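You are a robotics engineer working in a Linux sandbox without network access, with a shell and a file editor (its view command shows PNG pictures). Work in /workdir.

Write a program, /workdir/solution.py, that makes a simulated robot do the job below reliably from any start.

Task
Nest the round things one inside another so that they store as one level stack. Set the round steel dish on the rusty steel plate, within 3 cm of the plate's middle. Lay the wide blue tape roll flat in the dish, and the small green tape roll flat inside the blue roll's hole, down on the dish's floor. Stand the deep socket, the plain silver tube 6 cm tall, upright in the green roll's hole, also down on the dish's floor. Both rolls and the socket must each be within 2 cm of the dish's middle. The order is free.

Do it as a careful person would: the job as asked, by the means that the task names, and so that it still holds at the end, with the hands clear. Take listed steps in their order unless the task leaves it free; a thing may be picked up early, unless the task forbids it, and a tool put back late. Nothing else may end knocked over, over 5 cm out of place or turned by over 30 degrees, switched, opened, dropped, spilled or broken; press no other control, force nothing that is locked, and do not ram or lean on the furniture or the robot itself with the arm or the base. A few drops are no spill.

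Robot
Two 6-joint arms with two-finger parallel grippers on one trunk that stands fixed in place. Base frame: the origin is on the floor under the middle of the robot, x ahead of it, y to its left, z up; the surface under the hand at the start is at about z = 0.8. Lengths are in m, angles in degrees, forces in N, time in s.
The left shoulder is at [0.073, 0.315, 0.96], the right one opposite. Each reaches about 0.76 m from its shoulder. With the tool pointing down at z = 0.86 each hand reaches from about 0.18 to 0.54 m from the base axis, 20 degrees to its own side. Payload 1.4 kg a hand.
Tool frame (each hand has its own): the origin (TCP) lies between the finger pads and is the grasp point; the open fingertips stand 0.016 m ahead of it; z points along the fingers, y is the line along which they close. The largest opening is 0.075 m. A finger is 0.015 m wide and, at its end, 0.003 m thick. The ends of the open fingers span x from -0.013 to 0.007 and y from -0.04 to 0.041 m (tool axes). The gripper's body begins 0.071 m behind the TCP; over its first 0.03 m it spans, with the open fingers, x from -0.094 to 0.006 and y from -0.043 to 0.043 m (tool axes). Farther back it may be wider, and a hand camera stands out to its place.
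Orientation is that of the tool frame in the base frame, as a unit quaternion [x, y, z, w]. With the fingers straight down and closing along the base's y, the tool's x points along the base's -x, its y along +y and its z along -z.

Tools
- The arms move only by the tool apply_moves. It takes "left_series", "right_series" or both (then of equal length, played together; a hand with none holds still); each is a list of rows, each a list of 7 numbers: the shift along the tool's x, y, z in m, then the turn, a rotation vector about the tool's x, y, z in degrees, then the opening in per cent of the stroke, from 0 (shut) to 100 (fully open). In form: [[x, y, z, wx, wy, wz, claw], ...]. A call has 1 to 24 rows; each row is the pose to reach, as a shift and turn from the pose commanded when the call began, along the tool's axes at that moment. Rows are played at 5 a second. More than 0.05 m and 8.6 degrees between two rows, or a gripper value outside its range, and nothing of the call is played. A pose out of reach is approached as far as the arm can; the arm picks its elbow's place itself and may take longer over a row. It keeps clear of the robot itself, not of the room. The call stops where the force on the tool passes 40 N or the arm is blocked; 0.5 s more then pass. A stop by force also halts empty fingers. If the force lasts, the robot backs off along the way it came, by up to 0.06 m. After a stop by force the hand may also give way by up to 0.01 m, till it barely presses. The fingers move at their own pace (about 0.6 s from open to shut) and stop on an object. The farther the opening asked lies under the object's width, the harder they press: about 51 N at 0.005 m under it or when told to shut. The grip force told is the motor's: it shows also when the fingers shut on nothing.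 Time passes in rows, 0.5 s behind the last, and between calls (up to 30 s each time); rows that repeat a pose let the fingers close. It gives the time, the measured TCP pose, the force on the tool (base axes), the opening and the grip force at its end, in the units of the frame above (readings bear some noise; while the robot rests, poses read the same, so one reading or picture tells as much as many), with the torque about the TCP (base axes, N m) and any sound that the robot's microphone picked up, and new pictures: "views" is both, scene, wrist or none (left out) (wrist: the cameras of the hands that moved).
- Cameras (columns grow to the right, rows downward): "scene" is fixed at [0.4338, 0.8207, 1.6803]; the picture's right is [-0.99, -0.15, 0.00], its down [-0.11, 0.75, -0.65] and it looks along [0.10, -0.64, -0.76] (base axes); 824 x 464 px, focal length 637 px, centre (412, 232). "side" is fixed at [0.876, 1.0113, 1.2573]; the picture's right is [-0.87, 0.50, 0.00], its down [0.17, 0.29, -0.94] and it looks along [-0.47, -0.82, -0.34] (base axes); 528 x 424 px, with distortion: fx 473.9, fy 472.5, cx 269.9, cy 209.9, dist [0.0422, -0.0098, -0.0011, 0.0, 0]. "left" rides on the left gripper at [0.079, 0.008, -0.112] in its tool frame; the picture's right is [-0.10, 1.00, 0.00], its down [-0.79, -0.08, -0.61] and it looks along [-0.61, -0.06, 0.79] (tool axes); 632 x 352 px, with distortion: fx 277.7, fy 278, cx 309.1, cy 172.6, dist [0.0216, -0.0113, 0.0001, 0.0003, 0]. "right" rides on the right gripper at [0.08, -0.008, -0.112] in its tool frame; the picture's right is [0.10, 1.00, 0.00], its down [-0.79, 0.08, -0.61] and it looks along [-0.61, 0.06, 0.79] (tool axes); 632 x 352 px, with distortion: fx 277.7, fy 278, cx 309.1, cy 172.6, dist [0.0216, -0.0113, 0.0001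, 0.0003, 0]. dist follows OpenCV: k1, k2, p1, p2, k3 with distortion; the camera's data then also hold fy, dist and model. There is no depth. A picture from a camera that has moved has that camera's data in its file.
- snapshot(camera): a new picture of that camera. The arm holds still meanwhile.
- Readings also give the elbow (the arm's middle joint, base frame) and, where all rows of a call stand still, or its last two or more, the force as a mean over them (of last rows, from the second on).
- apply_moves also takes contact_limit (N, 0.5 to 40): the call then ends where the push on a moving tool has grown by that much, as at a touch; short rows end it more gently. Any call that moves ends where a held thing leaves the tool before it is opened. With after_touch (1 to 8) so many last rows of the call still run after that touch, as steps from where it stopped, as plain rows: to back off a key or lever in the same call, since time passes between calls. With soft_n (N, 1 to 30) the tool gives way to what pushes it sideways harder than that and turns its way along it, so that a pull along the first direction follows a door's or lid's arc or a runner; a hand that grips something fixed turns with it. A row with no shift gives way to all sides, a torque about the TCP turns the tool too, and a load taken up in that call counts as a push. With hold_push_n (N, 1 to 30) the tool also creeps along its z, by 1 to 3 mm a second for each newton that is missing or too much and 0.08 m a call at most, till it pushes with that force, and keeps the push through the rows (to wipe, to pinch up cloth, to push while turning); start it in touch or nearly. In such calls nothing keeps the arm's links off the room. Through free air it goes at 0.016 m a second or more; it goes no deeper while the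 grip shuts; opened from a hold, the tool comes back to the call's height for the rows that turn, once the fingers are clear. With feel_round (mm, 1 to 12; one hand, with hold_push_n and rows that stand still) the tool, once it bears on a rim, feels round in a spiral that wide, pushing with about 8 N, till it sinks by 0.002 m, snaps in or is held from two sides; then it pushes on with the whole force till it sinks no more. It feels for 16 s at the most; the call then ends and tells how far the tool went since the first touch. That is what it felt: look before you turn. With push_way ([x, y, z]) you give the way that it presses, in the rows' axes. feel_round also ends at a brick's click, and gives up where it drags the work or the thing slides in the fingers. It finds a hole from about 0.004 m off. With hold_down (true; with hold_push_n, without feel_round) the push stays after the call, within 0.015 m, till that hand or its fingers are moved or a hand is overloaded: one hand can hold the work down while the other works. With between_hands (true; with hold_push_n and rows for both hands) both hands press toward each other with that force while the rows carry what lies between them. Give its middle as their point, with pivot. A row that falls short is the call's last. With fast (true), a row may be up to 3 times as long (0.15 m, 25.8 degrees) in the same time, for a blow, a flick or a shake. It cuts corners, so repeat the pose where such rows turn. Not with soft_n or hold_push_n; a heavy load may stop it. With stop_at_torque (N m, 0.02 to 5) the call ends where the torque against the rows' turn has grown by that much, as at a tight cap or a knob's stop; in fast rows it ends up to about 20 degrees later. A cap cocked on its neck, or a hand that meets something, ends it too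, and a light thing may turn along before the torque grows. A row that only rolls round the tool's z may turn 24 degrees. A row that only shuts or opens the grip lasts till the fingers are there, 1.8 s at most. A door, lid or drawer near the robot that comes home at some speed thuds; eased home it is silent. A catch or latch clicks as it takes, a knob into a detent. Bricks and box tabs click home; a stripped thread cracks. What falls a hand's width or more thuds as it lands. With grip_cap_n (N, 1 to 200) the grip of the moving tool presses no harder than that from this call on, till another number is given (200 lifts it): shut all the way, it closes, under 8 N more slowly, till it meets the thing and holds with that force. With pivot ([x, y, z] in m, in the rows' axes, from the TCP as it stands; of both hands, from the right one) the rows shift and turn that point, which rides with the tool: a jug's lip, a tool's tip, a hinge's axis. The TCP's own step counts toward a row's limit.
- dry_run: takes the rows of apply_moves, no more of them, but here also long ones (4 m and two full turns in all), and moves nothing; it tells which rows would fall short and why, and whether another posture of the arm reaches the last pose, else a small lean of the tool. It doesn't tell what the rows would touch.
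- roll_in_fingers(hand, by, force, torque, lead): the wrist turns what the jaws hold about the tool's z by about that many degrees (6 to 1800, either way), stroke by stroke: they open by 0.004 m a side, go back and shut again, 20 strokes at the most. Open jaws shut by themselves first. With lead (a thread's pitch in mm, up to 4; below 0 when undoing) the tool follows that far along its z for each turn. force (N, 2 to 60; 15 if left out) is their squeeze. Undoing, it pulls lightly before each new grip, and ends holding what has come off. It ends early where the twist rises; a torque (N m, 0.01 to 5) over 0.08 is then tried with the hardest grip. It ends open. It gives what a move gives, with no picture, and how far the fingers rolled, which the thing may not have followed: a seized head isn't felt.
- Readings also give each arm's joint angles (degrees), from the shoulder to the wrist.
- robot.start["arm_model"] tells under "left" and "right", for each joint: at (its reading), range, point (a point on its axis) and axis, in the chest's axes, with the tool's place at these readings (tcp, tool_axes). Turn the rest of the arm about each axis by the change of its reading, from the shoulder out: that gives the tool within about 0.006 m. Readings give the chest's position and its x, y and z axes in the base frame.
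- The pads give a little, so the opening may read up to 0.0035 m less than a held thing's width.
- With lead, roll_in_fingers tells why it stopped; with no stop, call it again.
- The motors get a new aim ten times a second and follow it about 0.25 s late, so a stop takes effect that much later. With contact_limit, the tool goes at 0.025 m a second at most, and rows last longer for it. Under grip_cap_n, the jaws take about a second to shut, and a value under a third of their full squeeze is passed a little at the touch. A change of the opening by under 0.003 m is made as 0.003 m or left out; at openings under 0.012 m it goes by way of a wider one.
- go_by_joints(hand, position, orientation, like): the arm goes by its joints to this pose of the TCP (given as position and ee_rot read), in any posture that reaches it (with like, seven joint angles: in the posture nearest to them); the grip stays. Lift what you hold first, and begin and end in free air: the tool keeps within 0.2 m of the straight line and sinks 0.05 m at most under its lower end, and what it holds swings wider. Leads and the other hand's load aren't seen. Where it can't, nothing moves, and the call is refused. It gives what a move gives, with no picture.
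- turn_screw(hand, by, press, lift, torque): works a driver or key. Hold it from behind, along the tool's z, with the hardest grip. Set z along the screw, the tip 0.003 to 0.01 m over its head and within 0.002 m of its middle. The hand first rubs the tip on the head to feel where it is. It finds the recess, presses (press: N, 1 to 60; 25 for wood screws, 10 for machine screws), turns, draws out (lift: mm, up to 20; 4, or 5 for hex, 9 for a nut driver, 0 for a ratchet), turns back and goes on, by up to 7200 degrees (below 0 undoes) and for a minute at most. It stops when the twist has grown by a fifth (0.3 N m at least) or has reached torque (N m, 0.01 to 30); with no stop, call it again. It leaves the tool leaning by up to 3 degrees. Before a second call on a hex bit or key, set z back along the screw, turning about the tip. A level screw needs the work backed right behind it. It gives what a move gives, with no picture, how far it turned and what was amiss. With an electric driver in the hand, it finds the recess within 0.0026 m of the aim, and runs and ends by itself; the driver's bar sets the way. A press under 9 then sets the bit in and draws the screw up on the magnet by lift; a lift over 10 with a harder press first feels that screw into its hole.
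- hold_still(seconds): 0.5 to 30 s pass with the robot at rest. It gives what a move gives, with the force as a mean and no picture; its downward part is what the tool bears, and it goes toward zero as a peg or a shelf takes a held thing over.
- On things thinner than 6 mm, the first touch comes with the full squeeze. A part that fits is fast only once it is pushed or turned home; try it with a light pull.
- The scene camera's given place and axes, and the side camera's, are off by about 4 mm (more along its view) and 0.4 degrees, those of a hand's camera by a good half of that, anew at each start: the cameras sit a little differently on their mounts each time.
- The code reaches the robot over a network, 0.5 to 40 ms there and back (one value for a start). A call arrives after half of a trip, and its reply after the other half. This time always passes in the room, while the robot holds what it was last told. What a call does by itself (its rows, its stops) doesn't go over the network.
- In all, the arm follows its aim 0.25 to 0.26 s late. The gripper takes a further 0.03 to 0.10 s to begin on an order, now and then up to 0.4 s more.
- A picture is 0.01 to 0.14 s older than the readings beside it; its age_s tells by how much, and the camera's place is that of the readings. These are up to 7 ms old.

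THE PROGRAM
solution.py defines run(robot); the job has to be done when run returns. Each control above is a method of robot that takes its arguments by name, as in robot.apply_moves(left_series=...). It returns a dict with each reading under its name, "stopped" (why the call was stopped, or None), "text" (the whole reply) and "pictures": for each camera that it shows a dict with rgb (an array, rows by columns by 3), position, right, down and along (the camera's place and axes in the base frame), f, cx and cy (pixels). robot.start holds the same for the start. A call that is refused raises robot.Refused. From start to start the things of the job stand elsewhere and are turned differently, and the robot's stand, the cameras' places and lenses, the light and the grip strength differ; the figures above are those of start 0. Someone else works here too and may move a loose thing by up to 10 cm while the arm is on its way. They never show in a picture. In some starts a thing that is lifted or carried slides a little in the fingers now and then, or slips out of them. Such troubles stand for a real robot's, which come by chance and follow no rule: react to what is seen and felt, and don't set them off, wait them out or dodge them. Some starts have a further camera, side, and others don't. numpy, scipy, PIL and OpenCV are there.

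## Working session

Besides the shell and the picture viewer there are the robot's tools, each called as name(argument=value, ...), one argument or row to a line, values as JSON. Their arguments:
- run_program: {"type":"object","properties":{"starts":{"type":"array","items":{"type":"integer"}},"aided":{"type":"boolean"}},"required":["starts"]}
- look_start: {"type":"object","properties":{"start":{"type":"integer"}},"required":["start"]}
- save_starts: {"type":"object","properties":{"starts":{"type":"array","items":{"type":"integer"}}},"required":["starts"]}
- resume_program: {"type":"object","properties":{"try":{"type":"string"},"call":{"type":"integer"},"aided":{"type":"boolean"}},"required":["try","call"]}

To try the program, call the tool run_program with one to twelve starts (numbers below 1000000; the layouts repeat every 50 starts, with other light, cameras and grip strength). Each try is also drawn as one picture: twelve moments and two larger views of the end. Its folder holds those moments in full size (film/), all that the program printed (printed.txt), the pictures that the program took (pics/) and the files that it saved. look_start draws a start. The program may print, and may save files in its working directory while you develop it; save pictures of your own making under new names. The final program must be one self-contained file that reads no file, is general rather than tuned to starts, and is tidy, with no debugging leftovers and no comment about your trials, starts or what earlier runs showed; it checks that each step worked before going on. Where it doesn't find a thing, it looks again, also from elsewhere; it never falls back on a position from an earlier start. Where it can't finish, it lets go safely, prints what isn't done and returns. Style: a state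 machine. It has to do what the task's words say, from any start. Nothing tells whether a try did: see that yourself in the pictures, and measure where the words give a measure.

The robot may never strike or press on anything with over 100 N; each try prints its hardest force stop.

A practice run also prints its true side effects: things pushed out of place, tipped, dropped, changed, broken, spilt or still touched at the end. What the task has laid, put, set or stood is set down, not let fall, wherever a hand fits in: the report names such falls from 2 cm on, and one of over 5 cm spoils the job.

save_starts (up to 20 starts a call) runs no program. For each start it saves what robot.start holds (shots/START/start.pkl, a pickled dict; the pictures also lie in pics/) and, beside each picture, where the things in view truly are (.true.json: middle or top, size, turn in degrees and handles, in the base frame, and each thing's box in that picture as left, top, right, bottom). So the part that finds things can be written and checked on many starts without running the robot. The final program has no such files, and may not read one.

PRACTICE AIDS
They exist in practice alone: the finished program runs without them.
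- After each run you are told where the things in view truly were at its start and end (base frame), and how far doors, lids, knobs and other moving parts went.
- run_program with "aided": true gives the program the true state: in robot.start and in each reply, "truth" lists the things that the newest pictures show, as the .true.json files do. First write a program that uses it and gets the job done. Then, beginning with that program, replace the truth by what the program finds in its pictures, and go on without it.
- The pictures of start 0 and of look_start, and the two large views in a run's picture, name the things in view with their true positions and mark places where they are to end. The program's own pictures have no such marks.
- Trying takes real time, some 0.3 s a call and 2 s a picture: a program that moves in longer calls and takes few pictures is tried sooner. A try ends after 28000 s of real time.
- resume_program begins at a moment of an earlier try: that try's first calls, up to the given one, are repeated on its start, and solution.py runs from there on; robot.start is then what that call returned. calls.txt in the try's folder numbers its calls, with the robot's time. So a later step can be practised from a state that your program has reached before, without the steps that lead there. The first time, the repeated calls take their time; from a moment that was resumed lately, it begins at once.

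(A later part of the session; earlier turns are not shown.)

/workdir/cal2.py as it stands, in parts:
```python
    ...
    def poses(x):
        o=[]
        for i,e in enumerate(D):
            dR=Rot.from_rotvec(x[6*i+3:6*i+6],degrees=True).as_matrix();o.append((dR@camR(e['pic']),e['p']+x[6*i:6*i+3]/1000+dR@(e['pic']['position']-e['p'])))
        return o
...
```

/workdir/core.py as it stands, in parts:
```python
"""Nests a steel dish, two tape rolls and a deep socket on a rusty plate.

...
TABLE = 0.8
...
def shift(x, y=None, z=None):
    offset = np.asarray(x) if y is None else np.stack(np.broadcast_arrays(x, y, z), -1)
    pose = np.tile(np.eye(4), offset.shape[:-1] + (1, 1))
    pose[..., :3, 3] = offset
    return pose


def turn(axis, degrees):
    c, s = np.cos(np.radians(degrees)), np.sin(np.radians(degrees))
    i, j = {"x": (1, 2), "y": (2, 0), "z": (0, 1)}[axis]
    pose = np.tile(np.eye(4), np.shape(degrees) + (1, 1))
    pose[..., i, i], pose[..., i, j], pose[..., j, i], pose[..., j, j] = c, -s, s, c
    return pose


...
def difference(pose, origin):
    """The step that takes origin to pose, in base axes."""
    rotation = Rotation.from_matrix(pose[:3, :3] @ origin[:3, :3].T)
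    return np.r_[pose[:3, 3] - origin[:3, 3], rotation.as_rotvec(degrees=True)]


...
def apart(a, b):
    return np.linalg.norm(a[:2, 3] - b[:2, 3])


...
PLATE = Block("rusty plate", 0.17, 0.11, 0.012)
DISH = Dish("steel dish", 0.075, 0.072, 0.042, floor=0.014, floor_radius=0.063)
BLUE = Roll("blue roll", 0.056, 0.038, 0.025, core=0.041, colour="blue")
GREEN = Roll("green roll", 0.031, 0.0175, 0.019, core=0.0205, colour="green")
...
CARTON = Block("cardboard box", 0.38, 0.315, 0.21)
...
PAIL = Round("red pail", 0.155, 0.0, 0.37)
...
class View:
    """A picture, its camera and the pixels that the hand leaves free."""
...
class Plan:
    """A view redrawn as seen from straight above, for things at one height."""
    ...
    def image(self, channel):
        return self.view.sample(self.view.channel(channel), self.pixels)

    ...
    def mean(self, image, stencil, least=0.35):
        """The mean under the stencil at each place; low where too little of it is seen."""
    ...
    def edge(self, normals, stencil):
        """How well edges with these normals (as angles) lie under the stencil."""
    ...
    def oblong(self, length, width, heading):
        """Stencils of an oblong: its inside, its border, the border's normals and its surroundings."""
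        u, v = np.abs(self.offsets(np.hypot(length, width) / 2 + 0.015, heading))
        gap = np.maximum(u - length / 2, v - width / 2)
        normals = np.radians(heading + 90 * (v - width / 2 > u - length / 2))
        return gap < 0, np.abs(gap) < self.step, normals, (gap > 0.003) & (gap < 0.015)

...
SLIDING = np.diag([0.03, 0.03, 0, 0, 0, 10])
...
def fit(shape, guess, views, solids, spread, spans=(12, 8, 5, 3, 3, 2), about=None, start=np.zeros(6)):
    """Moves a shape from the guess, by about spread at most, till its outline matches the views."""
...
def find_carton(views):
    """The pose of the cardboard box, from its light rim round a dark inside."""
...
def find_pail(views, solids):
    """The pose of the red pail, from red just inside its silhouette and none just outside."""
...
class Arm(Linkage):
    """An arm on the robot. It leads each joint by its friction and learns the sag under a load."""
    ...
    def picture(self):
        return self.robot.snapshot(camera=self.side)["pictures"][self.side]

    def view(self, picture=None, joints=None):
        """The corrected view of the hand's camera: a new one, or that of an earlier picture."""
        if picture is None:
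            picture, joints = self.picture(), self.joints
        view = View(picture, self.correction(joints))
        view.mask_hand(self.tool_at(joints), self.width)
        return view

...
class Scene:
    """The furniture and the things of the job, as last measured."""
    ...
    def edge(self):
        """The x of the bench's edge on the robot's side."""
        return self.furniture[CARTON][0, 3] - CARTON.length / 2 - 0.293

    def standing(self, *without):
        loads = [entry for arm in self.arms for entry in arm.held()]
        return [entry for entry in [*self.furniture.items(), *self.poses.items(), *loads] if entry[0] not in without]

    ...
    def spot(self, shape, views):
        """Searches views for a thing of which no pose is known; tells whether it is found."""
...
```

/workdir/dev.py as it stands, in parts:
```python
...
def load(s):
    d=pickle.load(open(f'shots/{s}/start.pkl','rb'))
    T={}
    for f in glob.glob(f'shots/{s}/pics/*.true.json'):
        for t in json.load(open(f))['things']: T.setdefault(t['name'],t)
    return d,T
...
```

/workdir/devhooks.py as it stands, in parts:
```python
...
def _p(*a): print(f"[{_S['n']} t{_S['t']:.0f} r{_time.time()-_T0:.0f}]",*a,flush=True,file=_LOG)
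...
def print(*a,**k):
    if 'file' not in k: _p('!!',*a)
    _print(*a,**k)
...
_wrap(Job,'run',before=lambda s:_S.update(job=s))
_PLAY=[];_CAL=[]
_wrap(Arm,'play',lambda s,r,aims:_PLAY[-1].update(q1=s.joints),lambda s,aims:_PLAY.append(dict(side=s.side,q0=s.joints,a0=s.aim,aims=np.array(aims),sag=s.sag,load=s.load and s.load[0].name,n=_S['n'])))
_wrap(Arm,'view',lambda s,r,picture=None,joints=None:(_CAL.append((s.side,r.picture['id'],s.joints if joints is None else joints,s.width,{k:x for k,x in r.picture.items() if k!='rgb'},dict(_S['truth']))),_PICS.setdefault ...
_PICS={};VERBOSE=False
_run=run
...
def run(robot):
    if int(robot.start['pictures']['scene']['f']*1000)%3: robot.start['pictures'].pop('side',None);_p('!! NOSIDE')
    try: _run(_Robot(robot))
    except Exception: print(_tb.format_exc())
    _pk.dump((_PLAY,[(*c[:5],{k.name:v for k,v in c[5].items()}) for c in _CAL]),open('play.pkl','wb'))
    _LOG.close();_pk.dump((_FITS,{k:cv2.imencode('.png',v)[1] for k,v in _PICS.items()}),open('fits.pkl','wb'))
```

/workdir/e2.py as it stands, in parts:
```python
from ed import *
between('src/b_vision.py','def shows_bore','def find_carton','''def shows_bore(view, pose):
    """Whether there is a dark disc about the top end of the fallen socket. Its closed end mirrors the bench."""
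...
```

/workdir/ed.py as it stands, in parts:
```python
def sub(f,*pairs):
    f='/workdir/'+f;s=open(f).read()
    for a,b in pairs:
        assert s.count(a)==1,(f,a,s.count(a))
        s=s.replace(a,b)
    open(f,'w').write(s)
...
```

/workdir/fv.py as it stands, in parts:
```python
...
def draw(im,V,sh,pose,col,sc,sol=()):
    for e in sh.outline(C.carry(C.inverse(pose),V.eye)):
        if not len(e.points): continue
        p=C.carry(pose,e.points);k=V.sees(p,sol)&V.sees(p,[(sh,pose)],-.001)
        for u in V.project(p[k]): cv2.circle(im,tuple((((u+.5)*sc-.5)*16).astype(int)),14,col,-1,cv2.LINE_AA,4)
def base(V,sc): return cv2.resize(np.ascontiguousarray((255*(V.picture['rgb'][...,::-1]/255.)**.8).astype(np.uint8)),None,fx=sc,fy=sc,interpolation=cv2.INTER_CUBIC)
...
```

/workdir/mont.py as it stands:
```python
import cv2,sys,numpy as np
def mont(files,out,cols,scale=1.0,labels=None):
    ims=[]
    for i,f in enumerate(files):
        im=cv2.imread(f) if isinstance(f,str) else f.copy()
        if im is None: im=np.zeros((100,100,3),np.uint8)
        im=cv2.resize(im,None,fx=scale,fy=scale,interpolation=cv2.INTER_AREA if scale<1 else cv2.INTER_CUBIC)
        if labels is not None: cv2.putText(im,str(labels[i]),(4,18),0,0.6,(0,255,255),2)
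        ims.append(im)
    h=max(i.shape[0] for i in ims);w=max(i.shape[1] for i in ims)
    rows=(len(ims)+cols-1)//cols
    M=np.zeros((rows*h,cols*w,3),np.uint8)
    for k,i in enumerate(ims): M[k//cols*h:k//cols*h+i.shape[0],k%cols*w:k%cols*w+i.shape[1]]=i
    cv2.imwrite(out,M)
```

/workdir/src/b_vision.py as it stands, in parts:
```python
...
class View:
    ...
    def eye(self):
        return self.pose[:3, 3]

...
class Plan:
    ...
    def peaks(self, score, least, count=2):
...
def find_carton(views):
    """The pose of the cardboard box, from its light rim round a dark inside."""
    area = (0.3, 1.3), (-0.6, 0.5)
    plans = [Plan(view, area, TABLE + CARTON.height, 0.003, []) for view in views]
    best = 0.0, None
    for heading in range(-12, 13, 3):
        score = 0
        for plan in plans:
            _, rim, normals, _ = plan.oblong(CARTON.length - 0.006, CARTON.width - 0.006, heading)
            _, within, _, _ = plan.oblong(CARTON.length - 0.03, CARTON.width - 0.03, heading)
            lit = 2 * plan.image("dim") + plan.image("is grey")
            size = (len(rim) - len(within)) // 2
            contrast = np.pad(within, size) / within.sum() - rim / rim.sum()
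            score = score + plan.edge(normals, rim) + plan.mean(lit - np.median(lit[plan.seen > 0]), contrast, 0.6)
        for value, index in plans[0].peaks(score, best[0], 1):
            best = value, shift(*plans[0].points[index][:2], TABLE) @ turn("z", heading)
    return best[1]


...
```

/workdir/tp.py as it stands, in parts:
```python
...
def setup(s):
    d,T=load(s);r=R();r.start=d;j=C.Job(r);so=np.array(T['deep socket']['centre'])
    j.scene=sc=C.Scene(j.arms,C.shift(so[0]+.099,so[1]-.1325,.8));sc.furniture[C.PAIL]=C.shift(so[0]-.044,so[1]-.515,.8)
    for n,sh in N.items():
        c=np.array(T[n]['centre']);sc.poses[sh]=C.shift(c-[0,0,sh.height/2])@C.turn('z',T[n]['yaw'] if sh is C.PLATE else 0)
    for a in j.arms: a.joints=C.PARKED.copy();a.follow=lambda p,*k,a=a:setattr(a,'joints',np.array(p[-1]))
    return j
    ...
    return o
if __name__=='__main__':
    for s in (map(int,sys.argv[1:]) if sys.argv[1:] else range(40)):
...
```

```bash
cd /workdir && ls shots | sort -n | tr '\n' ' '; cat dev.py | head -30; cat sv.py | head -40
```

```text
0 1 2 3 4 5 6 7 8 9 10 11 12 13 14 15 16 17 18 19 20 21 22 23 24 25 26 27 28 29 30 31 32 33 34 35 36 37 38 39 import json,pickle,glob,os,cv2
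import numpy as np
from mont import mont
def load(s):
    d=pickle.load(open(f'shots/{s}/start.pkl','rb'))
    T={}
    for f in glob.glob(f'shots/{s}/pics/*.true.json'):
        for t in json.load(open(f))['things']: T.setdefault(t['name'],t)
    return d,T
def proj(p,P):
    R=np.array([p['right'],p['down'],p['along']]); q=(np.asarray(P,float)-np.array(p['position']))@R.T
    x=q[...,0]/q[...,2];y=q[...,1]/q[...,2]
    if 'dist' in p:
        k1,k2,p1,p2,k3=p['dist'];r2=x*x+y*y;s=1+k1*r2+k2*r2*r2
        x,y=x*s+2*p1*x*y+p2*(r2+2*x*x),y*s+p1*(r2+2*y*y)+2*p2*x*y
    return np.stack([p['f']*x+p['cx'],p.get('fy',p['f'])*y+p['cy']],-1)
def ortho(p,c,z,half,res):
    n=int(2*half/res); u=(np.arange(n)-n/2+.5)*res
    Y,X=np.meshgrid(c[1]-u,c[0]-u)
    uv=proj(p,np.stack([X,Y,np.full_like(X,z)],-1)).astype(np.float32)
    return cv2.remap(np.ascontiguousarray(p['rgb'][...,::-1]),uv[...,0],uv[...,1],cv2.INTER_CUBIC)
def circ(c,r,z,n=90):
    a=np.linspace(0,2*np.pi,n); return np.stack([c[0]+r*np.cos(a),c[1]+r*np.sin(a),np.full(n,z)],-1)
def drawc(im,p,P,col,sc=1):
    q=(P-np.array(p['position']))@np.array(p['along'])
    if q.min()<0.02: return
    uv=proj(p,P)
    if np.abs(uv).max()>3000: return
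    cv2.polylines(im,[(((uv+.5)*sc-.5)*16).astype(np.int32)],False,col,1,cv2.LINE_AA,4)
def rect(t,z):
from fv import *
import core as C
rows=[]
for run in sorted(glob.glob('runs/0[12][1679]_*')):
    if not os.path.exists(run+'/fits.pkl'): continue
    F,P=loadfits(run)
    for f in F:
        if f['name']!='socket' or f['kind'] not in('fit','seat') or not f['truth']: continue
        t=f['truth'];v=f['views'][0];V=mkview(v,P);sol=[(SH[n],p) for n,p in f['solids']]
        err=np.linalg.norm((C.carry(f['pose'],[0,0,.03])-t['centre']))*1000
        out=[]
        for e in C.SOCKET.outline(C.carry(C.inverse(f['pose']),V.eye)):
            p=C.carry(f['pose'],e.points);k=V.sees(p,sol)&V.sees(p,[(C.SOCKET,f['pose'])],-.001)
            if not k.any(): out.append((0,0));continue
            l=e.points[k];px,ah,ou=(V.project(C.carry(f['pose'],l+1e-4*w)) for w in (0,e.along[k],e.outward[k]))
            n=C.unit(ah-px)[:,::-1]*[1,-1];n*=np.where(((ou-px)*n).sum(1)<0,-1,1)[:,None]
            o,fo=C.find_edges(V,px,n,e.channel,2);out.append((int((abs(o[fo])<1.3).sum()),int(k.sum())))
        z=f['pose'][2,3];where='box' if z>.9 else 'dish' if z>.815 else 'bench'
        rows.append((where,P[v['id']].shape[1]!=632,err<12 and t['tilt']<10,f['share'],f['shown'],out,run[5:],v['id'],err,np.linalg.norm(V.eye-f['pose'][:3,3])))
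pickle.dump(rows,open('sv.pkl','wb'))
for w in ('bench','dish','box'):
    for fixed in (False,True):
        for ok in (True,False):
            s=np.array([r[3] for r in rows if r[:3]==(w,fixed,ok)])
            if len(s): print(w,'fixed' if fixed else 'hand',ok,len(s),np.percentile(s,[0,5,25,50,75,95,100]).round(2))
for r in rows:
    if r[0]=='bench' and not r[1] and ((r[2] and r[3]<.8) or (not r[2] and r[3]>.6)): print(r[2],'%.2f %.2f'%r[3:5],r[5],*r[6:8],'%.0f %.2f'%r[8:])
```

save_starts(
  starts=[300,301,302,303,304,305,306,307,308,309,310,311,312,313,314,315,316,317,318,319],
)

```text
shots/300: start.pkl, pics/000_scene.true.json, pics/000_right.true.json, pics/000_left.true.json, pics/000_side.true.json
shots/301: start.pkl, pics/000_scene.true.json, pics/000_right.true.json, pics/000_left.true.json, pics/000_side.true.json
shots/302: start.pkl, pics/000_scene.true.json, pics/000_right.true.json, pics/000_left.true.json, pics/000_side.true.json
shots/303: start.pkl, pics/000_scene.true.json, pics/000_right.true.json, pics/000_left.true.json, pics/000_side.true.json
shots/304: start.pkl, pics/000_scene.true.json, pics/000_right.true.json, pics/000_left.true.json, pics/000_side.true.json
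shots/305: start.pkl, pics/000_scene.true.json, pics/000_right.true.json, pics/000_left.true.json, pics/000_side.true.json
shots/306: start.pkl, pics/000_scene.true.json, pics/000_right.true.json, pics/000_left.true.json, pics/000_side.true.json
shots/307: start.pkl, pics/000_scene.true.json, pics/000_right.true.json, pics/000_left.true.json, pics/000_side.true.json
shots/308: start.pkl, pics/000_scene.true.json, pics/000_right.true.json, pics/000_left.true.json, pics/000_side.true.json
shots/309: start.pkl, pics/000_scene.true.json, pics/000_right.true.json, pics/000_left.true.json, pics/000_side.true.json
shots/310: start.pkl, pics/000_scene.true.json, pics/000_right.true.json, pics/000_left.true.json, pics/000_side.true.json
shots/311: start.pkl, pics/000_scene.true.json, pics/000_right.true.json, pics/000_left.true.json, pics/000_side.true.json
shots/312: start.pkl, pics/000_scene.true.json, pics/000_right.true.json, pics/000_left.true.json, pics/000_side.true.json
shots/313: start.pkl, pics/000_scene.true.json, pics/000_right.true.json, pics/000_left.true.json, pics/000_side.true.json
shots/314: start.pkl, pics/000_scene.true.json, pics/000_right.true.json, pics/000_left.true.json, pics/000_side.true.json
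shots/315: start.pkl, pics/000_scene.true.json, pics/000_right.true.json, pics/000_left.true.json, pics/000_side.true.json
shots/316: start.pkl, pics/000_scene.true.json, pics/000_right.true.json, pics/000_left.true.json, pics/000_side.true.json
shots/317: start.pkl, pics/000_scene.true.json, pics/000_right.true.json, pics/000_left.true.json, pics/000_side.true.json
shots/318: start.pkl, pics/000_scene.true.json, pics/000_right.true.json, pics/000_left.true.json, pics/000_side.true.json
shots/319: start.pkl, pics/000_scene.true.json, pics/000_right.true.json, pics/000_left.true.json, pics/000_side.true.json
```

save_starts(
  starts=[320,321,322,323,324,325,326,327,328,329,330,331,332,333,334,335,336,337,338,339],
)

```text
shots/320: start.pkl, pics/000_scene.true.json, pics/000_right.true.json, pics/000_left.true.json, pics/000_side.true.json
shots/321: start.pkl, pics/000_scene.true.json, pics/000_right.true.json, pics/000_left.true.json, pics/000_side.true.json
shots/322: start.pkl, pics/000_scene.true.json, pics/000_right.true.json, pics/000_left.true.json, pics/000_side.true.json
shots/323: start.pkl, pics/000_scene.true.json, pics/000_right.true.json, pics/000_left.true.json, pics/000_side.true.json
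shots/324: start.pkl, pics/000_scene.true.json, pics/000_right.true.json, pics/000_left.true.json, pics/000_side.true.json
shots/325: start.pkl, pics/000_scene.true.json, pics/000_right.true.json, pics/000_left.true.json, pics/000_side.true.json
shots/326: start.pkl, pics/000_scene.true.json, pics/000_right.true.json, pics/000_left.true.json, pics/000_side.true.json
shots/327: start.pkl, pics/000_scene.true.json, pics/000_right.true.json, pics/000_left.true.json, pics/000_side.true.json
shots/328: start.pkl, pics/000_scene.true.json, pics/000_right.true.json, pics/000_left.true.json, pics/000_side.true.json
shots/329: start.pkl, pics/000_scene.true.json, pics/000_right.true.json, pics/000_left.true.json, pics/000_side.true.json
shots/330: start.pkl, pics/000_scene.true.json, pics/000_right.true.json, pics/000_left.true.json, pics/000_side.true.json
shots/331: start.pkl, pics/000_scene.true.json, pics/000_right.true.json, pics/000_left.true.json, pics/000_side.true.json
shots/332: start.pkl, pics/000_scene.true.json, pics/000_right.true.json, pics/000_left.true.json, pics/000_side.true.json
shots/333: start.pkl, pics/000_scene.true.json, pics/000_right.true.json, pics/000_left.true.json, pics/000_side.true.json
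shots/334: start.pkl, pics/000_scene.true.json, pics/000_right.true.json, pics/000_left.true.json, pics/000_side.true.json
shots/335: start.pkl, pics/000_scene.true.json, pics/000_right.true.json, pics/000_left.true.json, pics/000_side.true.json
shots/336: start.pkl, pics/000_scene.true.json, pics/000_right.true.json, pics/000_left.true.json, pics/000_side.true.json
shots/337: start.pkl, pics/000_scene.true.json, pics/000_right.true.json, pics/000_left.true.json, pics/000_side.true.json
shots/338: start.pkl, pics/000_scene.true.json, pics/000_right.true.json, pics/000_left.true.json, pics/000_side.true.json
shots/339: start.pkl, pics/000_scene.true.json, pics/000_right.true.json, pics/000_left.true.json, pics/000_side.true.json
```

```bash
cd /workdir && cat > fs.py <<'EOF'
"""survey vision on saved starts"""
import sys
from tp import *
from core import *
np.set_printoptions(precision=0)
for s in map(int,sys.argv[1:]):
    d,T=load(s);j=setup(s);true=dict(j.scene.furniture);tp_=dict(j.scene.poses);o=[]
    p=d['pictures'];views=[View(p['scene'])]
    c=find_carton(views);o.append('box%s'%(difference(c,true[CARTON])[[0,1,5]]*[1000,1000,1]))
    if 'side' in p: c2=find_carton(views+[View(p['side'])]);o.append('+side%s'%(difference(c2,true[CARTON])[[0,1,5]]*[1000,1000,1]))
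    sc=Scene(j.arms,c);r=Arm(j.robot,'right')
    pl=sc.furniture[PAIL]=find_pail([views[0],r.view(p['right'],r.joints)],sc.standing());o.append('pail%s'%((pl-true[PAIL])[:2,3]*1000))
    for sh in (BLUE,GREEN,DISH,PLATE):
        o.append('%s %s'%(sh.name[:2],'%.0f'%(apart(sc.poses[sh],tp_[sh])*1000) if sc.spot(sh,views) else '--'))
    print(s,np.array(p['scene']['position'])*100,round(p['scene']['f']),*o,flush=True)
EOF
(timeout 560 python3 fs.py $(seq 300 319) > /tmp/a.txt 2>&1 &  timeout 560 python3 fs.py $(seq 320 339) > /tmp/b.txt 2>&1; wait); cat /tmp/a.txt /tmp/b.txt | sed 's/  */ /g;s/\. / /g;s/\.\]/]/g;s/\[ /[/g'
```

```text
300 [10 83 153] 474 box[-9 26 0] +side[-3 26 0] pail[-4 18] bl -- gr 10 st 8 ru 11
301 [131 4 178] 637 box[5 2 0] +side[5 2 0] pail[-2 2] bl 2 gr 2 st 1 ru 376
302 [90 26 167] 432 box[7 5 0] +side[4 5 0] pail[0 2] bl 3 gr 3 st 4 ru 6
303 [87 61 149] 636 box[2 6 0] +side[2 9 0] pail[-2 8] bl 2 gr 3 st 5 ru 3
304 [94 10 166] 509 box[8 11 0] +side[2 11 0] pail[6 10] bl 12 gr 10 st 11 ru 10
305 [107 70 180] 637 box[11 1 0] +side[2 1 0] pail[-10 -20] bl 7 gr 3 st 3 ru 8
306 [72 56 170] 512 box[4 1 0] +side[4 1 0] pail[0 -2] bl 4 gr 3 st 2 ru 4
307 [44 98 149] 637 box[7 -1 0] +side[16 2 0] pail[0 -6] bl 9 gr 9 st 6 ru 8
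308 [-35 -146 222] 637 box[317 -432 0] +side[2 6 0] pail[6 -16] bl -- gr -- st -- ru 582
309 [100 59 150] 545 box[1 -2 0] +side[1 -2 0] pail[-88 -146] bl 10 gr 5 st 5 ru 17
310 [66 55 168] 478 box[12 -3 0] +side[15 -0 0] pail[2 -8] bl 15 gr 11 st 12 ru 12
311 [115 -18 186] 637 box[7 -4 0] +side[7 -4 0] pail[-136 -30] bl 6 gr 7 st 8 ru --
312 [30 81 136] 626 box[24 -6 0] +side[9 -6 0] pail[-14 -24] bl 18 gr 10 st 8 ru 12
313 [107 54 186] 637 box[13 5 0] +side[7 5 0] pail[-16 -46] bl 1 gr 1 st 1 ru 1
314 [132 88 167] 637 box[14 5 0] +side[2 5 0] pail[-194 -270] bl -- gr 1 st 2 ru 1
315 [93 9 159] 482 box[-2 -1 0] +side[1 -4 0] pail[0 -6] bl 10 gr 6 st 8 ru 15
316 [103 -1 161] 570 box[3 -4 0] +side[3 -4 0] pail[-4 -6] bl 10 gr -- st 9 ru --
317 [102 36 157] 541 box[-3 -4 0] +side[0 -4 0] pail[-20 -22] bl 16 gr 10 st 10 ru 14
318 [110 61 157] 637 box[14 3 0] +side[11 3 0] pail[-82 -136] bl 12 gr 7 st 9 ru --
319 [105 3 192] 637 box[6 3 0] +side[3 6 0] pail[2 8] bl -- gr -- st 6 ru 5
320 [68 97 143] 637 box[4 5 0] +side[4 5 0] pail[-8 2] bl 2 gr 4 st 2 ru 2
321 [65 90 155] 637 box[-1 -1 0] +side[-1 -1 0] pail[-10 -6] bl 10 gr 4 st 3 ru 6
322 [91 48 148] 519 box[3 -4 0] +side[3 -1 0] pail[-54 -86] bl -- gr 8 st 5 ru 14
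323 [57 98 147] 637 box[10 13 0] +side[7 10 0] pail[0 14] bl 14 gr 10 st 11 ru 11
324 [38 75 171] 611 box[12 2 0] +side[3 2 0] pail[4 -6] bl 11 gr 10 st 9 ru 11
325 [-20 52 188] 637 box[9 3 0] +side[9 6 0] pail[-6 8] bl 9 gr 5 st 7 ru 49
326 [84 94 147] 637 box[14 12 0] +side[14 12 0] pail[6 16] bl 13 gr 7 st 10 ru 7
327 [46 96 151] 637 box[7 7 0] +side[10 7 0] pail[0 6] bl 6 gr 4 st 3 ru 4
328 [99 93 212] 637 box[13 2 0] +side[13 -1 0] pail[0 -22] bl 8 gr 7 st -- ru 7
329 [83 62 138] 547 box[4 2 0] +side[4 2 0] pail[0 18] bl 7 gr 1 st 1 ru --
330 [83 65 148] 637 box[-2 -1 0] +side[-2 -1 0] pail[-104 -262] bl 7 gr 6 st 2 ru 6
331 [79 45 167] 460 box[-1 3 0] +side[8 3 0] pail[-10 8] bl 6 gr 2 st 4 ru 10
332 [104 15 159] 469 box[1 -4 0] +side[1 -4 0] pail[0 -6] bl 12 gr 7 st 7 ru 9
333 [-6 48 170] 478 box[8 -7 0] +side[-1 -1 0] pail[6 -14] bl 14 gr 8 st 7 ru 10
334 [93 48 152] 500 box[7 5 0] +side[4 5 0] pail[0 18] bl 2 gr 1 st 1 ru 4
335 [3 66 163] 637 box[0 3 0] +side[3 3 0] pail[-14 0] bl 4 gr 3 st -- ru 2
336 [84 -25 162] 540 box[8 -8 0] +side[8 -5 0] pail[-218 -132] bl 15 gr 9 st 11 ru 9
337 [97 -9 161] 613 box[4 -1 0] +side[1 -1 0] pail[-8 -6] bl 5 gr 1 st 1 ru --
338 [96 -9 164] 531 box[4 -1 0] +side[7 -1 0] pail[-8 -6] bl 5 gr 3 st 2 ru --
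339 [-10 44 170] 514 box[1 3 0] +side[1 3 0] pail[-8 0] bl 2 gr 1 st -- ru 1
```

```bash
cd /workdir && python3 - <<'EOF'
from dev import *
ims=[]
for s in (308,314,301,325):
    d,T=load(s);ims.append(d['pictures']['scene']['rgb'][...,::-1].copy())
mont(ims,'v/a.png',2,1,[308,314,301,325])
import glob
for s in sorted(map(int,os.listdir('shots'))):
    d,T=load(s);p=d['pictures'];print(s,np.round(p['scene']['position'],1).tolist(),end=' ') if p['scene']['position'][1]<0 or p['scene']['position'][0]<0 or p['scene']['position'][2]>2 else 0
print();print([np.round(load(s)[0]['pictures']['side']['position'],1).tolist() for s in range(300,320)])
EOF
```

```text
2 [1.2, 0.7, 2.2] 23 [-0.1, 0.4, 1.8] 25 [-0.4, 0.4, 1.7] 28 [-0.3, 0.6, 2.3] 29 [1.0, -0.1, 1.6] 31 [1.1, -0.2, 1.6] 33 [0.7, 0.9, 2.0] 38 [0.9, -0.2, 1.6] 308 [-0.4, -1.5, 2.2] 311 [1.2, -0.2, 1.9] 316 [1.0, -0.0, 1.6] 325 [-0.2, 0.5, 1.9] 328 [1.0, 0.9, 2.1] 333 [-0.1, 0.5, 1.7] 336 [0.8, -0.3, 1.6] 337 [1.0, -0.1, 1.6] 338 [1.0, -0.1, 1.6] 339 [-0.1, 0.4, 1.7] 
[[0.8, 1.0, 1.2], [0.0, 1.0, 1.4], [0.4, 0.9, 1.2], [-0.0, 1.1, 1.4], [0.8, 0.7, 1.2], [0.7, 1.2, 1.2], [0.4, 1.0, 1.2], [1.2, 1.2, 1.3], [0.8, 0.8, 1.2], [0.1, 1.3, 1.2], [0.5, 0.9, 1.2], [-0.0, 1.4, 1.6], [0.9, 0.8, 1.1], [0.8, 0.8, 1.1], [0.7, 1.0, 1.3], [1.0, 1.0, 1.2], [0.0, 1.0, 1.2], [0.6, 0.8, 1.2], [0.5, 1.1, 1.3], [0.5, 0.8, 1.3]]
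```

View /workdir/v/a.png

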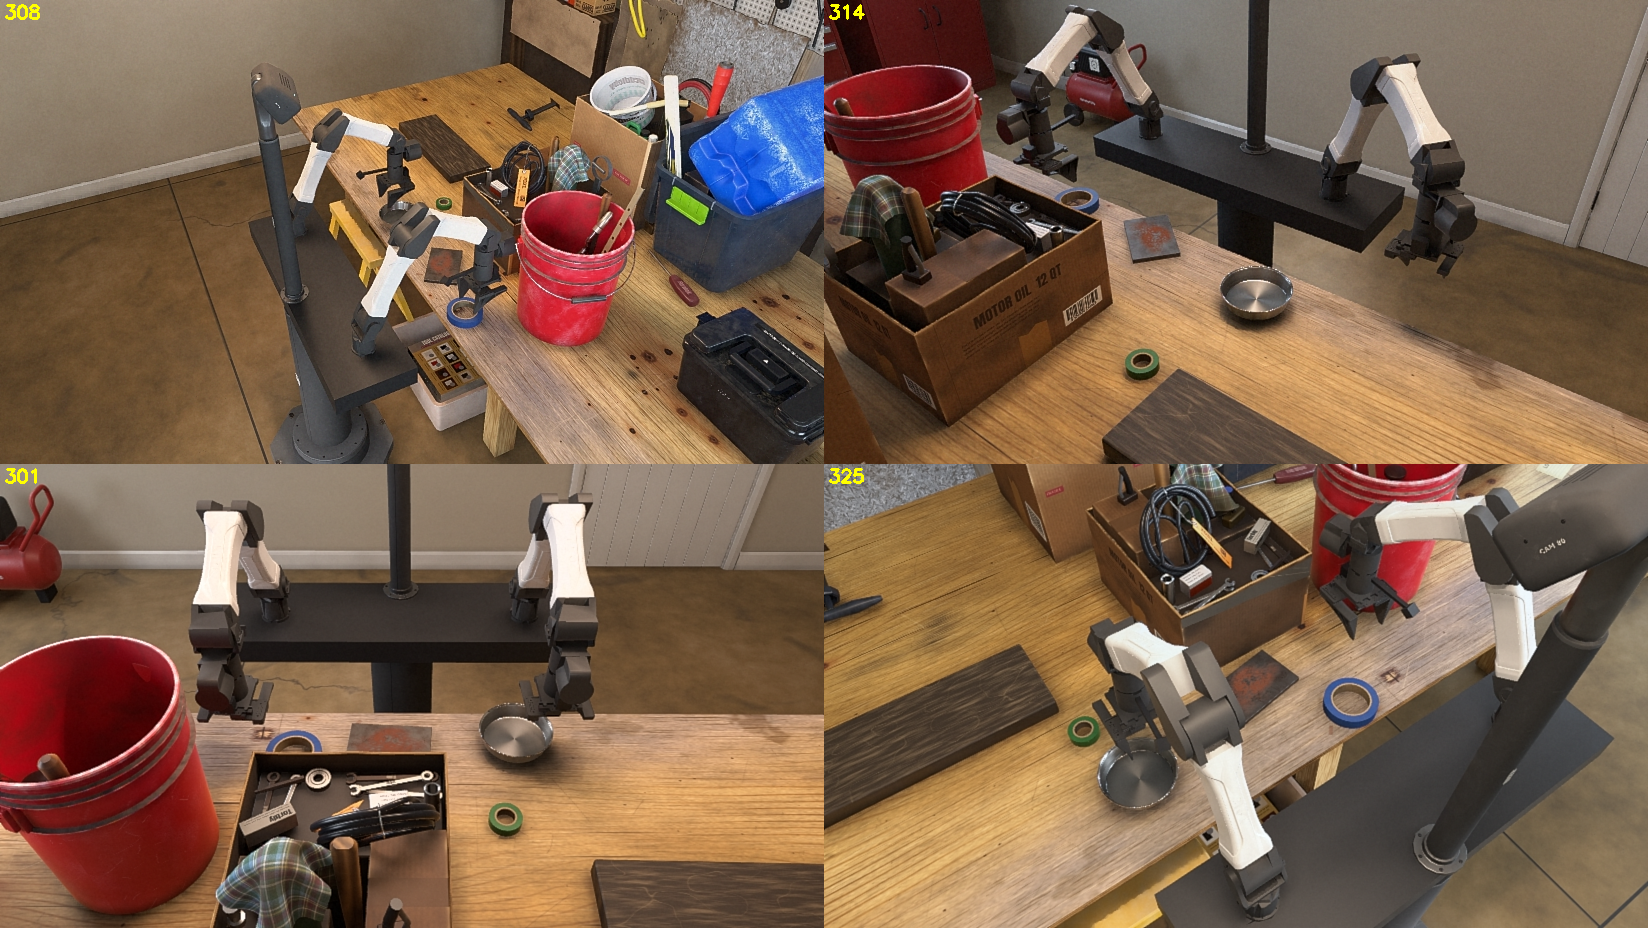

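```bash
cd /workdir && cat > fc.py <<'EOF'
import sys
from tp import *
from core import *
def scores(views):
    area = (0.3, 1.3), (-0.6, 0.5)
    plans = [Plan(view, area, TABLE + CARTON.height, 0.003, []) for view in views];S=[]
    for heading in range(-12, 13, 3):
        score = 0
        for plan in plans:
            _, rim, normals, _ = plan.oblong(CARTON.length - 0.006, CARTON.width - 0.006, heading)
            _, within, _, _ = plan.oblong(CARTON.length - 0.03, CARTON.width - 0.03, heading)
            lit = 2 * plan.image("dim") + plan.image("is grey")
            size = (len(rim) - len(within)) // 2
            contrast = np.pad(within, size) / within.sum() - rim / rim.sum()
            score = score + plan.edge(normals, rim) + plan.mean(lit - np.median(lit[plan.seen > 0]), contrast, 0.6)
        S.append(score)
    return np.array(S),plans[0].points
if __name__=='__main__':
  R=[]
  for s in sorted(map(int,os.listdir('shots'))):
    d,T=load(s);so=np.array(T['deep socket']['centre']);S,P=scores([View(d['pictures']['scene'])]);S=S.max(0)
    near=np.hypot(P[...,0]-so[0]-.099,P[...,1]-so[1]+.1325)<.04;ok=(abs(P[...,0]-.8)<.17)&(abs(P[...,1]+.04)<.2)
    R.append((S[near].max()-S[ok&~near].max(),s,S[near].max(),S[ok&~near].max(),S[~near].max()))
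  for r in sorted(R)[:14]: print('%.2f %d true %.2f wrong-plausible %.2f wrong-any %.2f'%r)
  print(np.percentile([r[2] for r in R],[0,5,25,50,100]).round(2).tolist())
EOF
timeout 560 python3 fc.py
```

```text
0.00 312 true 0.49 wrong-plausible 0.49 wrong-any 0.49
0.01 308 true 0.32 wrong-plausible 0.32 wrong-any 0.41
0.22 307 true 0.80 wrong-plausible 0.58 wrong-any 0.58
0.25 327 true 0.87 wrong-plausible 0.62 wrong-any 0.62
0.25 28 true 0.94 wrong-plausible 0.68 wrong-any 0.68
0.25 12 true 0.82 wrong-plausible 0.57 wrong-any 0.57
0.27 25 true 0.84 wrong-plausible 0.57 wrong-any 0.57
0.27 300 true 0.71 wrong-plausible 0.44 wrong-any 0.44
0.28 24 true 0.88 wrong-plausible 0.61 wrong-any 0.61
0.28 14 true 0.83 wrong-plausible 0.55 wrong-any 0.55
0.28 325 true 0.91 wrong-plausible 0.62 wrong-any 0.62
0.29 335 true 0.83 wrong-plausible 0.54 wrong-any 0.54
0.29 0 true 0.87 wrong-plausible 0.57 wrong-any 0.57
0.30 18 true 1.04 wrong-plausible 0.73 wrong-any 0.73
[0.32, 0.82, 0.95, 1.05, 1.39]
```

```bash
cd /workdir && cat > fc2.py <<'EOF'
from fc import *
from fv import draw,base
np.set_printoptions(precision=0)
ims=[]
for s in (312,308,307,327):
    d,T=load(s);so=np.array(T['deep socket']['centre']);V=View(d['pictures']['scene']);S,P=scores([V]);H=S.argmax(0)*3-12;S=S.max(0);true=shift(so[0]+.099,so[1]-.1325,.8)
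    S=S*(np.hypot(P[...,0]-.8,P[...,1])<.25);im=base(V,1)
    for k in range(4):
        i=np.unravel_index(S.argmax(),S.shape);g=shift(*P[i][:2],.8)@turn('z',H[i]);f=fit(CARTON,g,[V],[],SLIDING,(8,5,3,2))
        print(s,'%.2f'%S[i],difference(g,true)[[0,1,5]]*[1e3,1e3,1],'fit',difference(f.pose,true)[[0,1,5]]*[1e3,1e3,1],'%.2f %.2f'%(f.share,f.shown))
        if k<2: draw(im,V,CARTON,f.pose,[(0,255,0),(0,0,255)][k],1)
        S[np.linalg.norm(P-P[i],axis=-1)<.03]=-1
    ims.append(im)
mont(ims,'v/a.png',2,1,[312,308,307,327])
EOF
python3 fc2.py
```

```text
312 0.49 [24. -6.  0.] fit [19. -9.  0.] 0.60 1.00
312 0.49 [57. -6.  0.] fit [51. -9.  0.] 0.57 1.00
312 0.45 [99. -6.  0.] fit [95. -9.  0.] 0.59 1.00
312 0.43 [-165.  -12.    3.] fit [-169.  -15.    2.] 0.43 1.00
308 0.32 [11. -9.  0.] fit [ 9. -2.  4.] 0.63 1.00
308 0.32 [  23. -153.   12.] fit [  25. -152.   12.] 0.62 1.00
308 0.31 [  38. -225.    9.] fit [  25. -231.    4.] 0.55 1.00
308 0.31 [113.  78.  -9.] fit [106.  68.  -9.] 0.47 1.00
307 0.80 [ 7. -1.  0.] fit [11. -6.  0.] 0.73 1.00
307 0.58 [-95.  -1.   0.] fit [-98.  -6.   1.] 0.48 1.00
307 0.54 [-23.  -1.   0.] fit [-22.  -6.  -0.] 0.57 1.00
307 0.49 [37. -1.  0.] fit [29. -6.  0.] 0.61 1.00
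327 0.87 [7. 7. 0.] fit [7. 2. 0.] 0.71 1.00
327 0.62 [-80.   7.   0.] fit [-76.   1.   1.] 0.54 1.00
327 0.55 [-23.   7.   0.] fit [-24.   1.   1.] 0.54 1.00
327 0.52 [43. 10.  0.] fit [42.  2.  0.] 0.52 1.00
```

View /workdir/v/a.png

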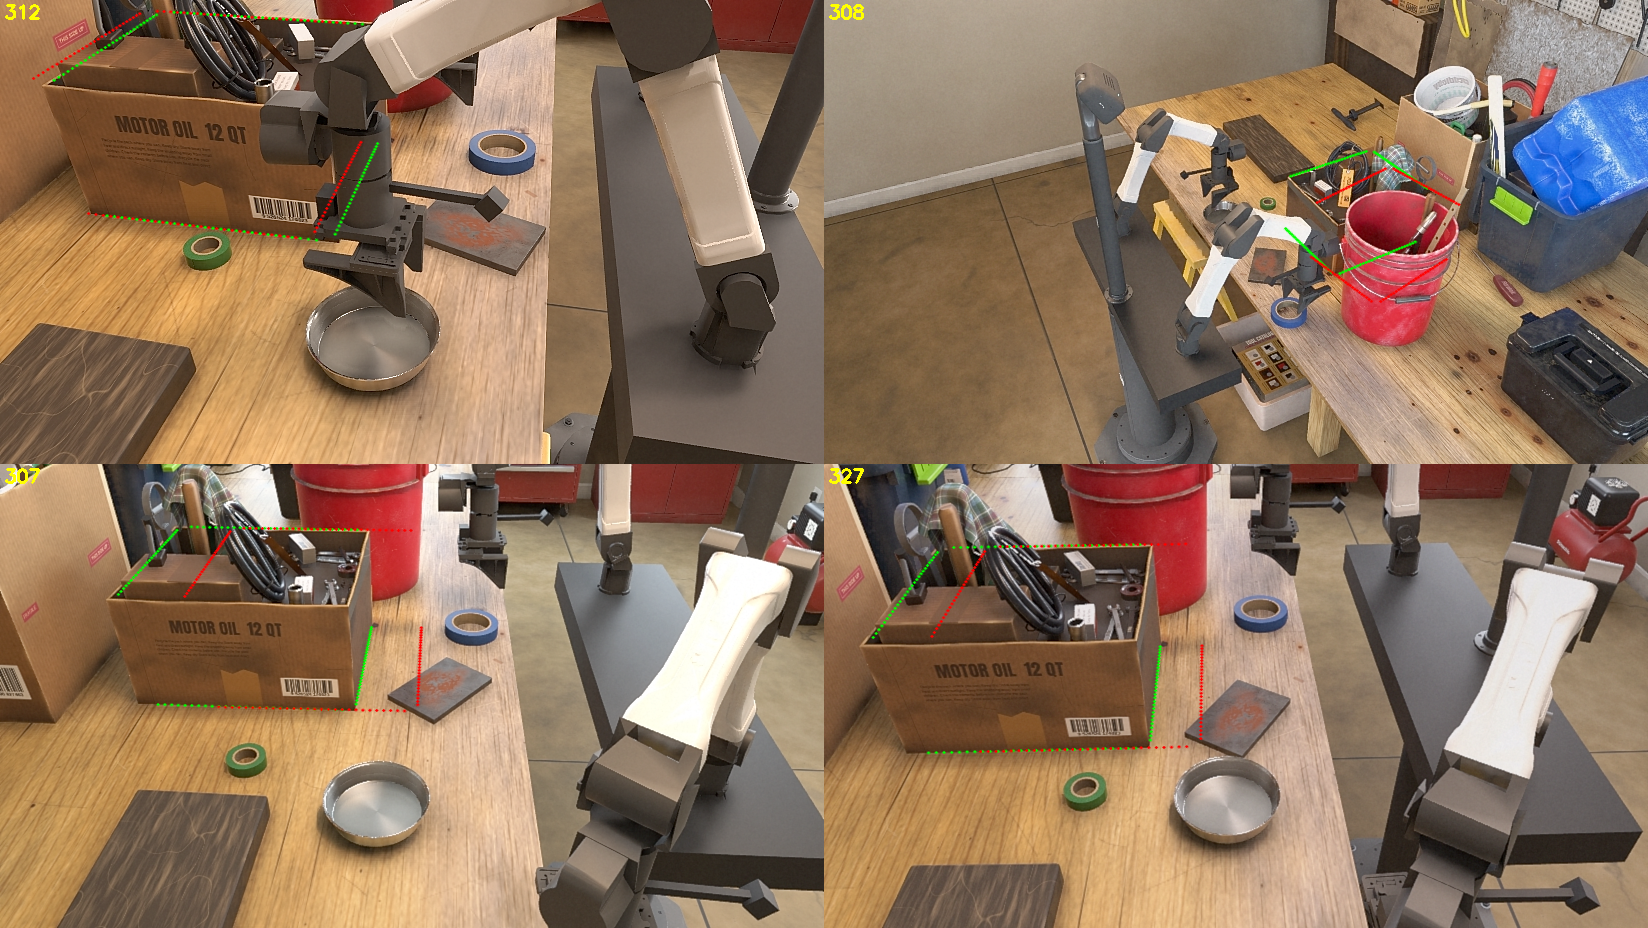

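```bash
cd /workdir && cat > /tmp/e.py <<'EOF'
from ed import *
sub('src/b_vision.py',('''    """The pose of the cardboard box, from its light rim round a dark inside."""
    area = (0.3, 1.3), (-0.6, 0.5)
    plans = [Plan(view, area, TABLE + CARTON.height, 0.003, []) for view in views]
''','''    """The pose of the cardboard box ahead of the robot, from its light rim round a dark inside."""
    area = (0.3, 1.3), (-0.6, 0.5)
    plans = [Plan(view, area, TABLE + CARTON.height, 0.003, []) for view in views]
    ahead = np.linalg.norm(plans[0].points[..., :2] - np.mean(area, 1), axis=-1) < 0.22
'''),('plans[0].peaks(score, best[0], 1)','plans[0].peaks(score * ahead, best[0], 1)'))
sub('devhooks.py',('''_PLAY=[];''','''_fc,_fp=find_carton,find_pail
def find_carton(v):
    r=_fc(v);_p('carton',difference(r,np.eye(4))[[0,1,5]]*[1e3,1e3,1]);_PICS.setdefault((v[0].picture.get('id',0),v[0].picture['rgb'].shape),v[0].picture['rgb']);return r
def find_pail(*a):
    r=_fp(*a);_p('pail',r[:2,3]*1e3);return r
_PLAY=[];'''),("['f']*1000)%3:","['f']*1000)%3 or NOSIDE:"),('_PICS={};','_PICS={};NOSIDE=True;'))
EOF
PYTHONPATH=. python3 /tmp/e.py; ./build.sh devhooks.py
```

```text
(no output)
```

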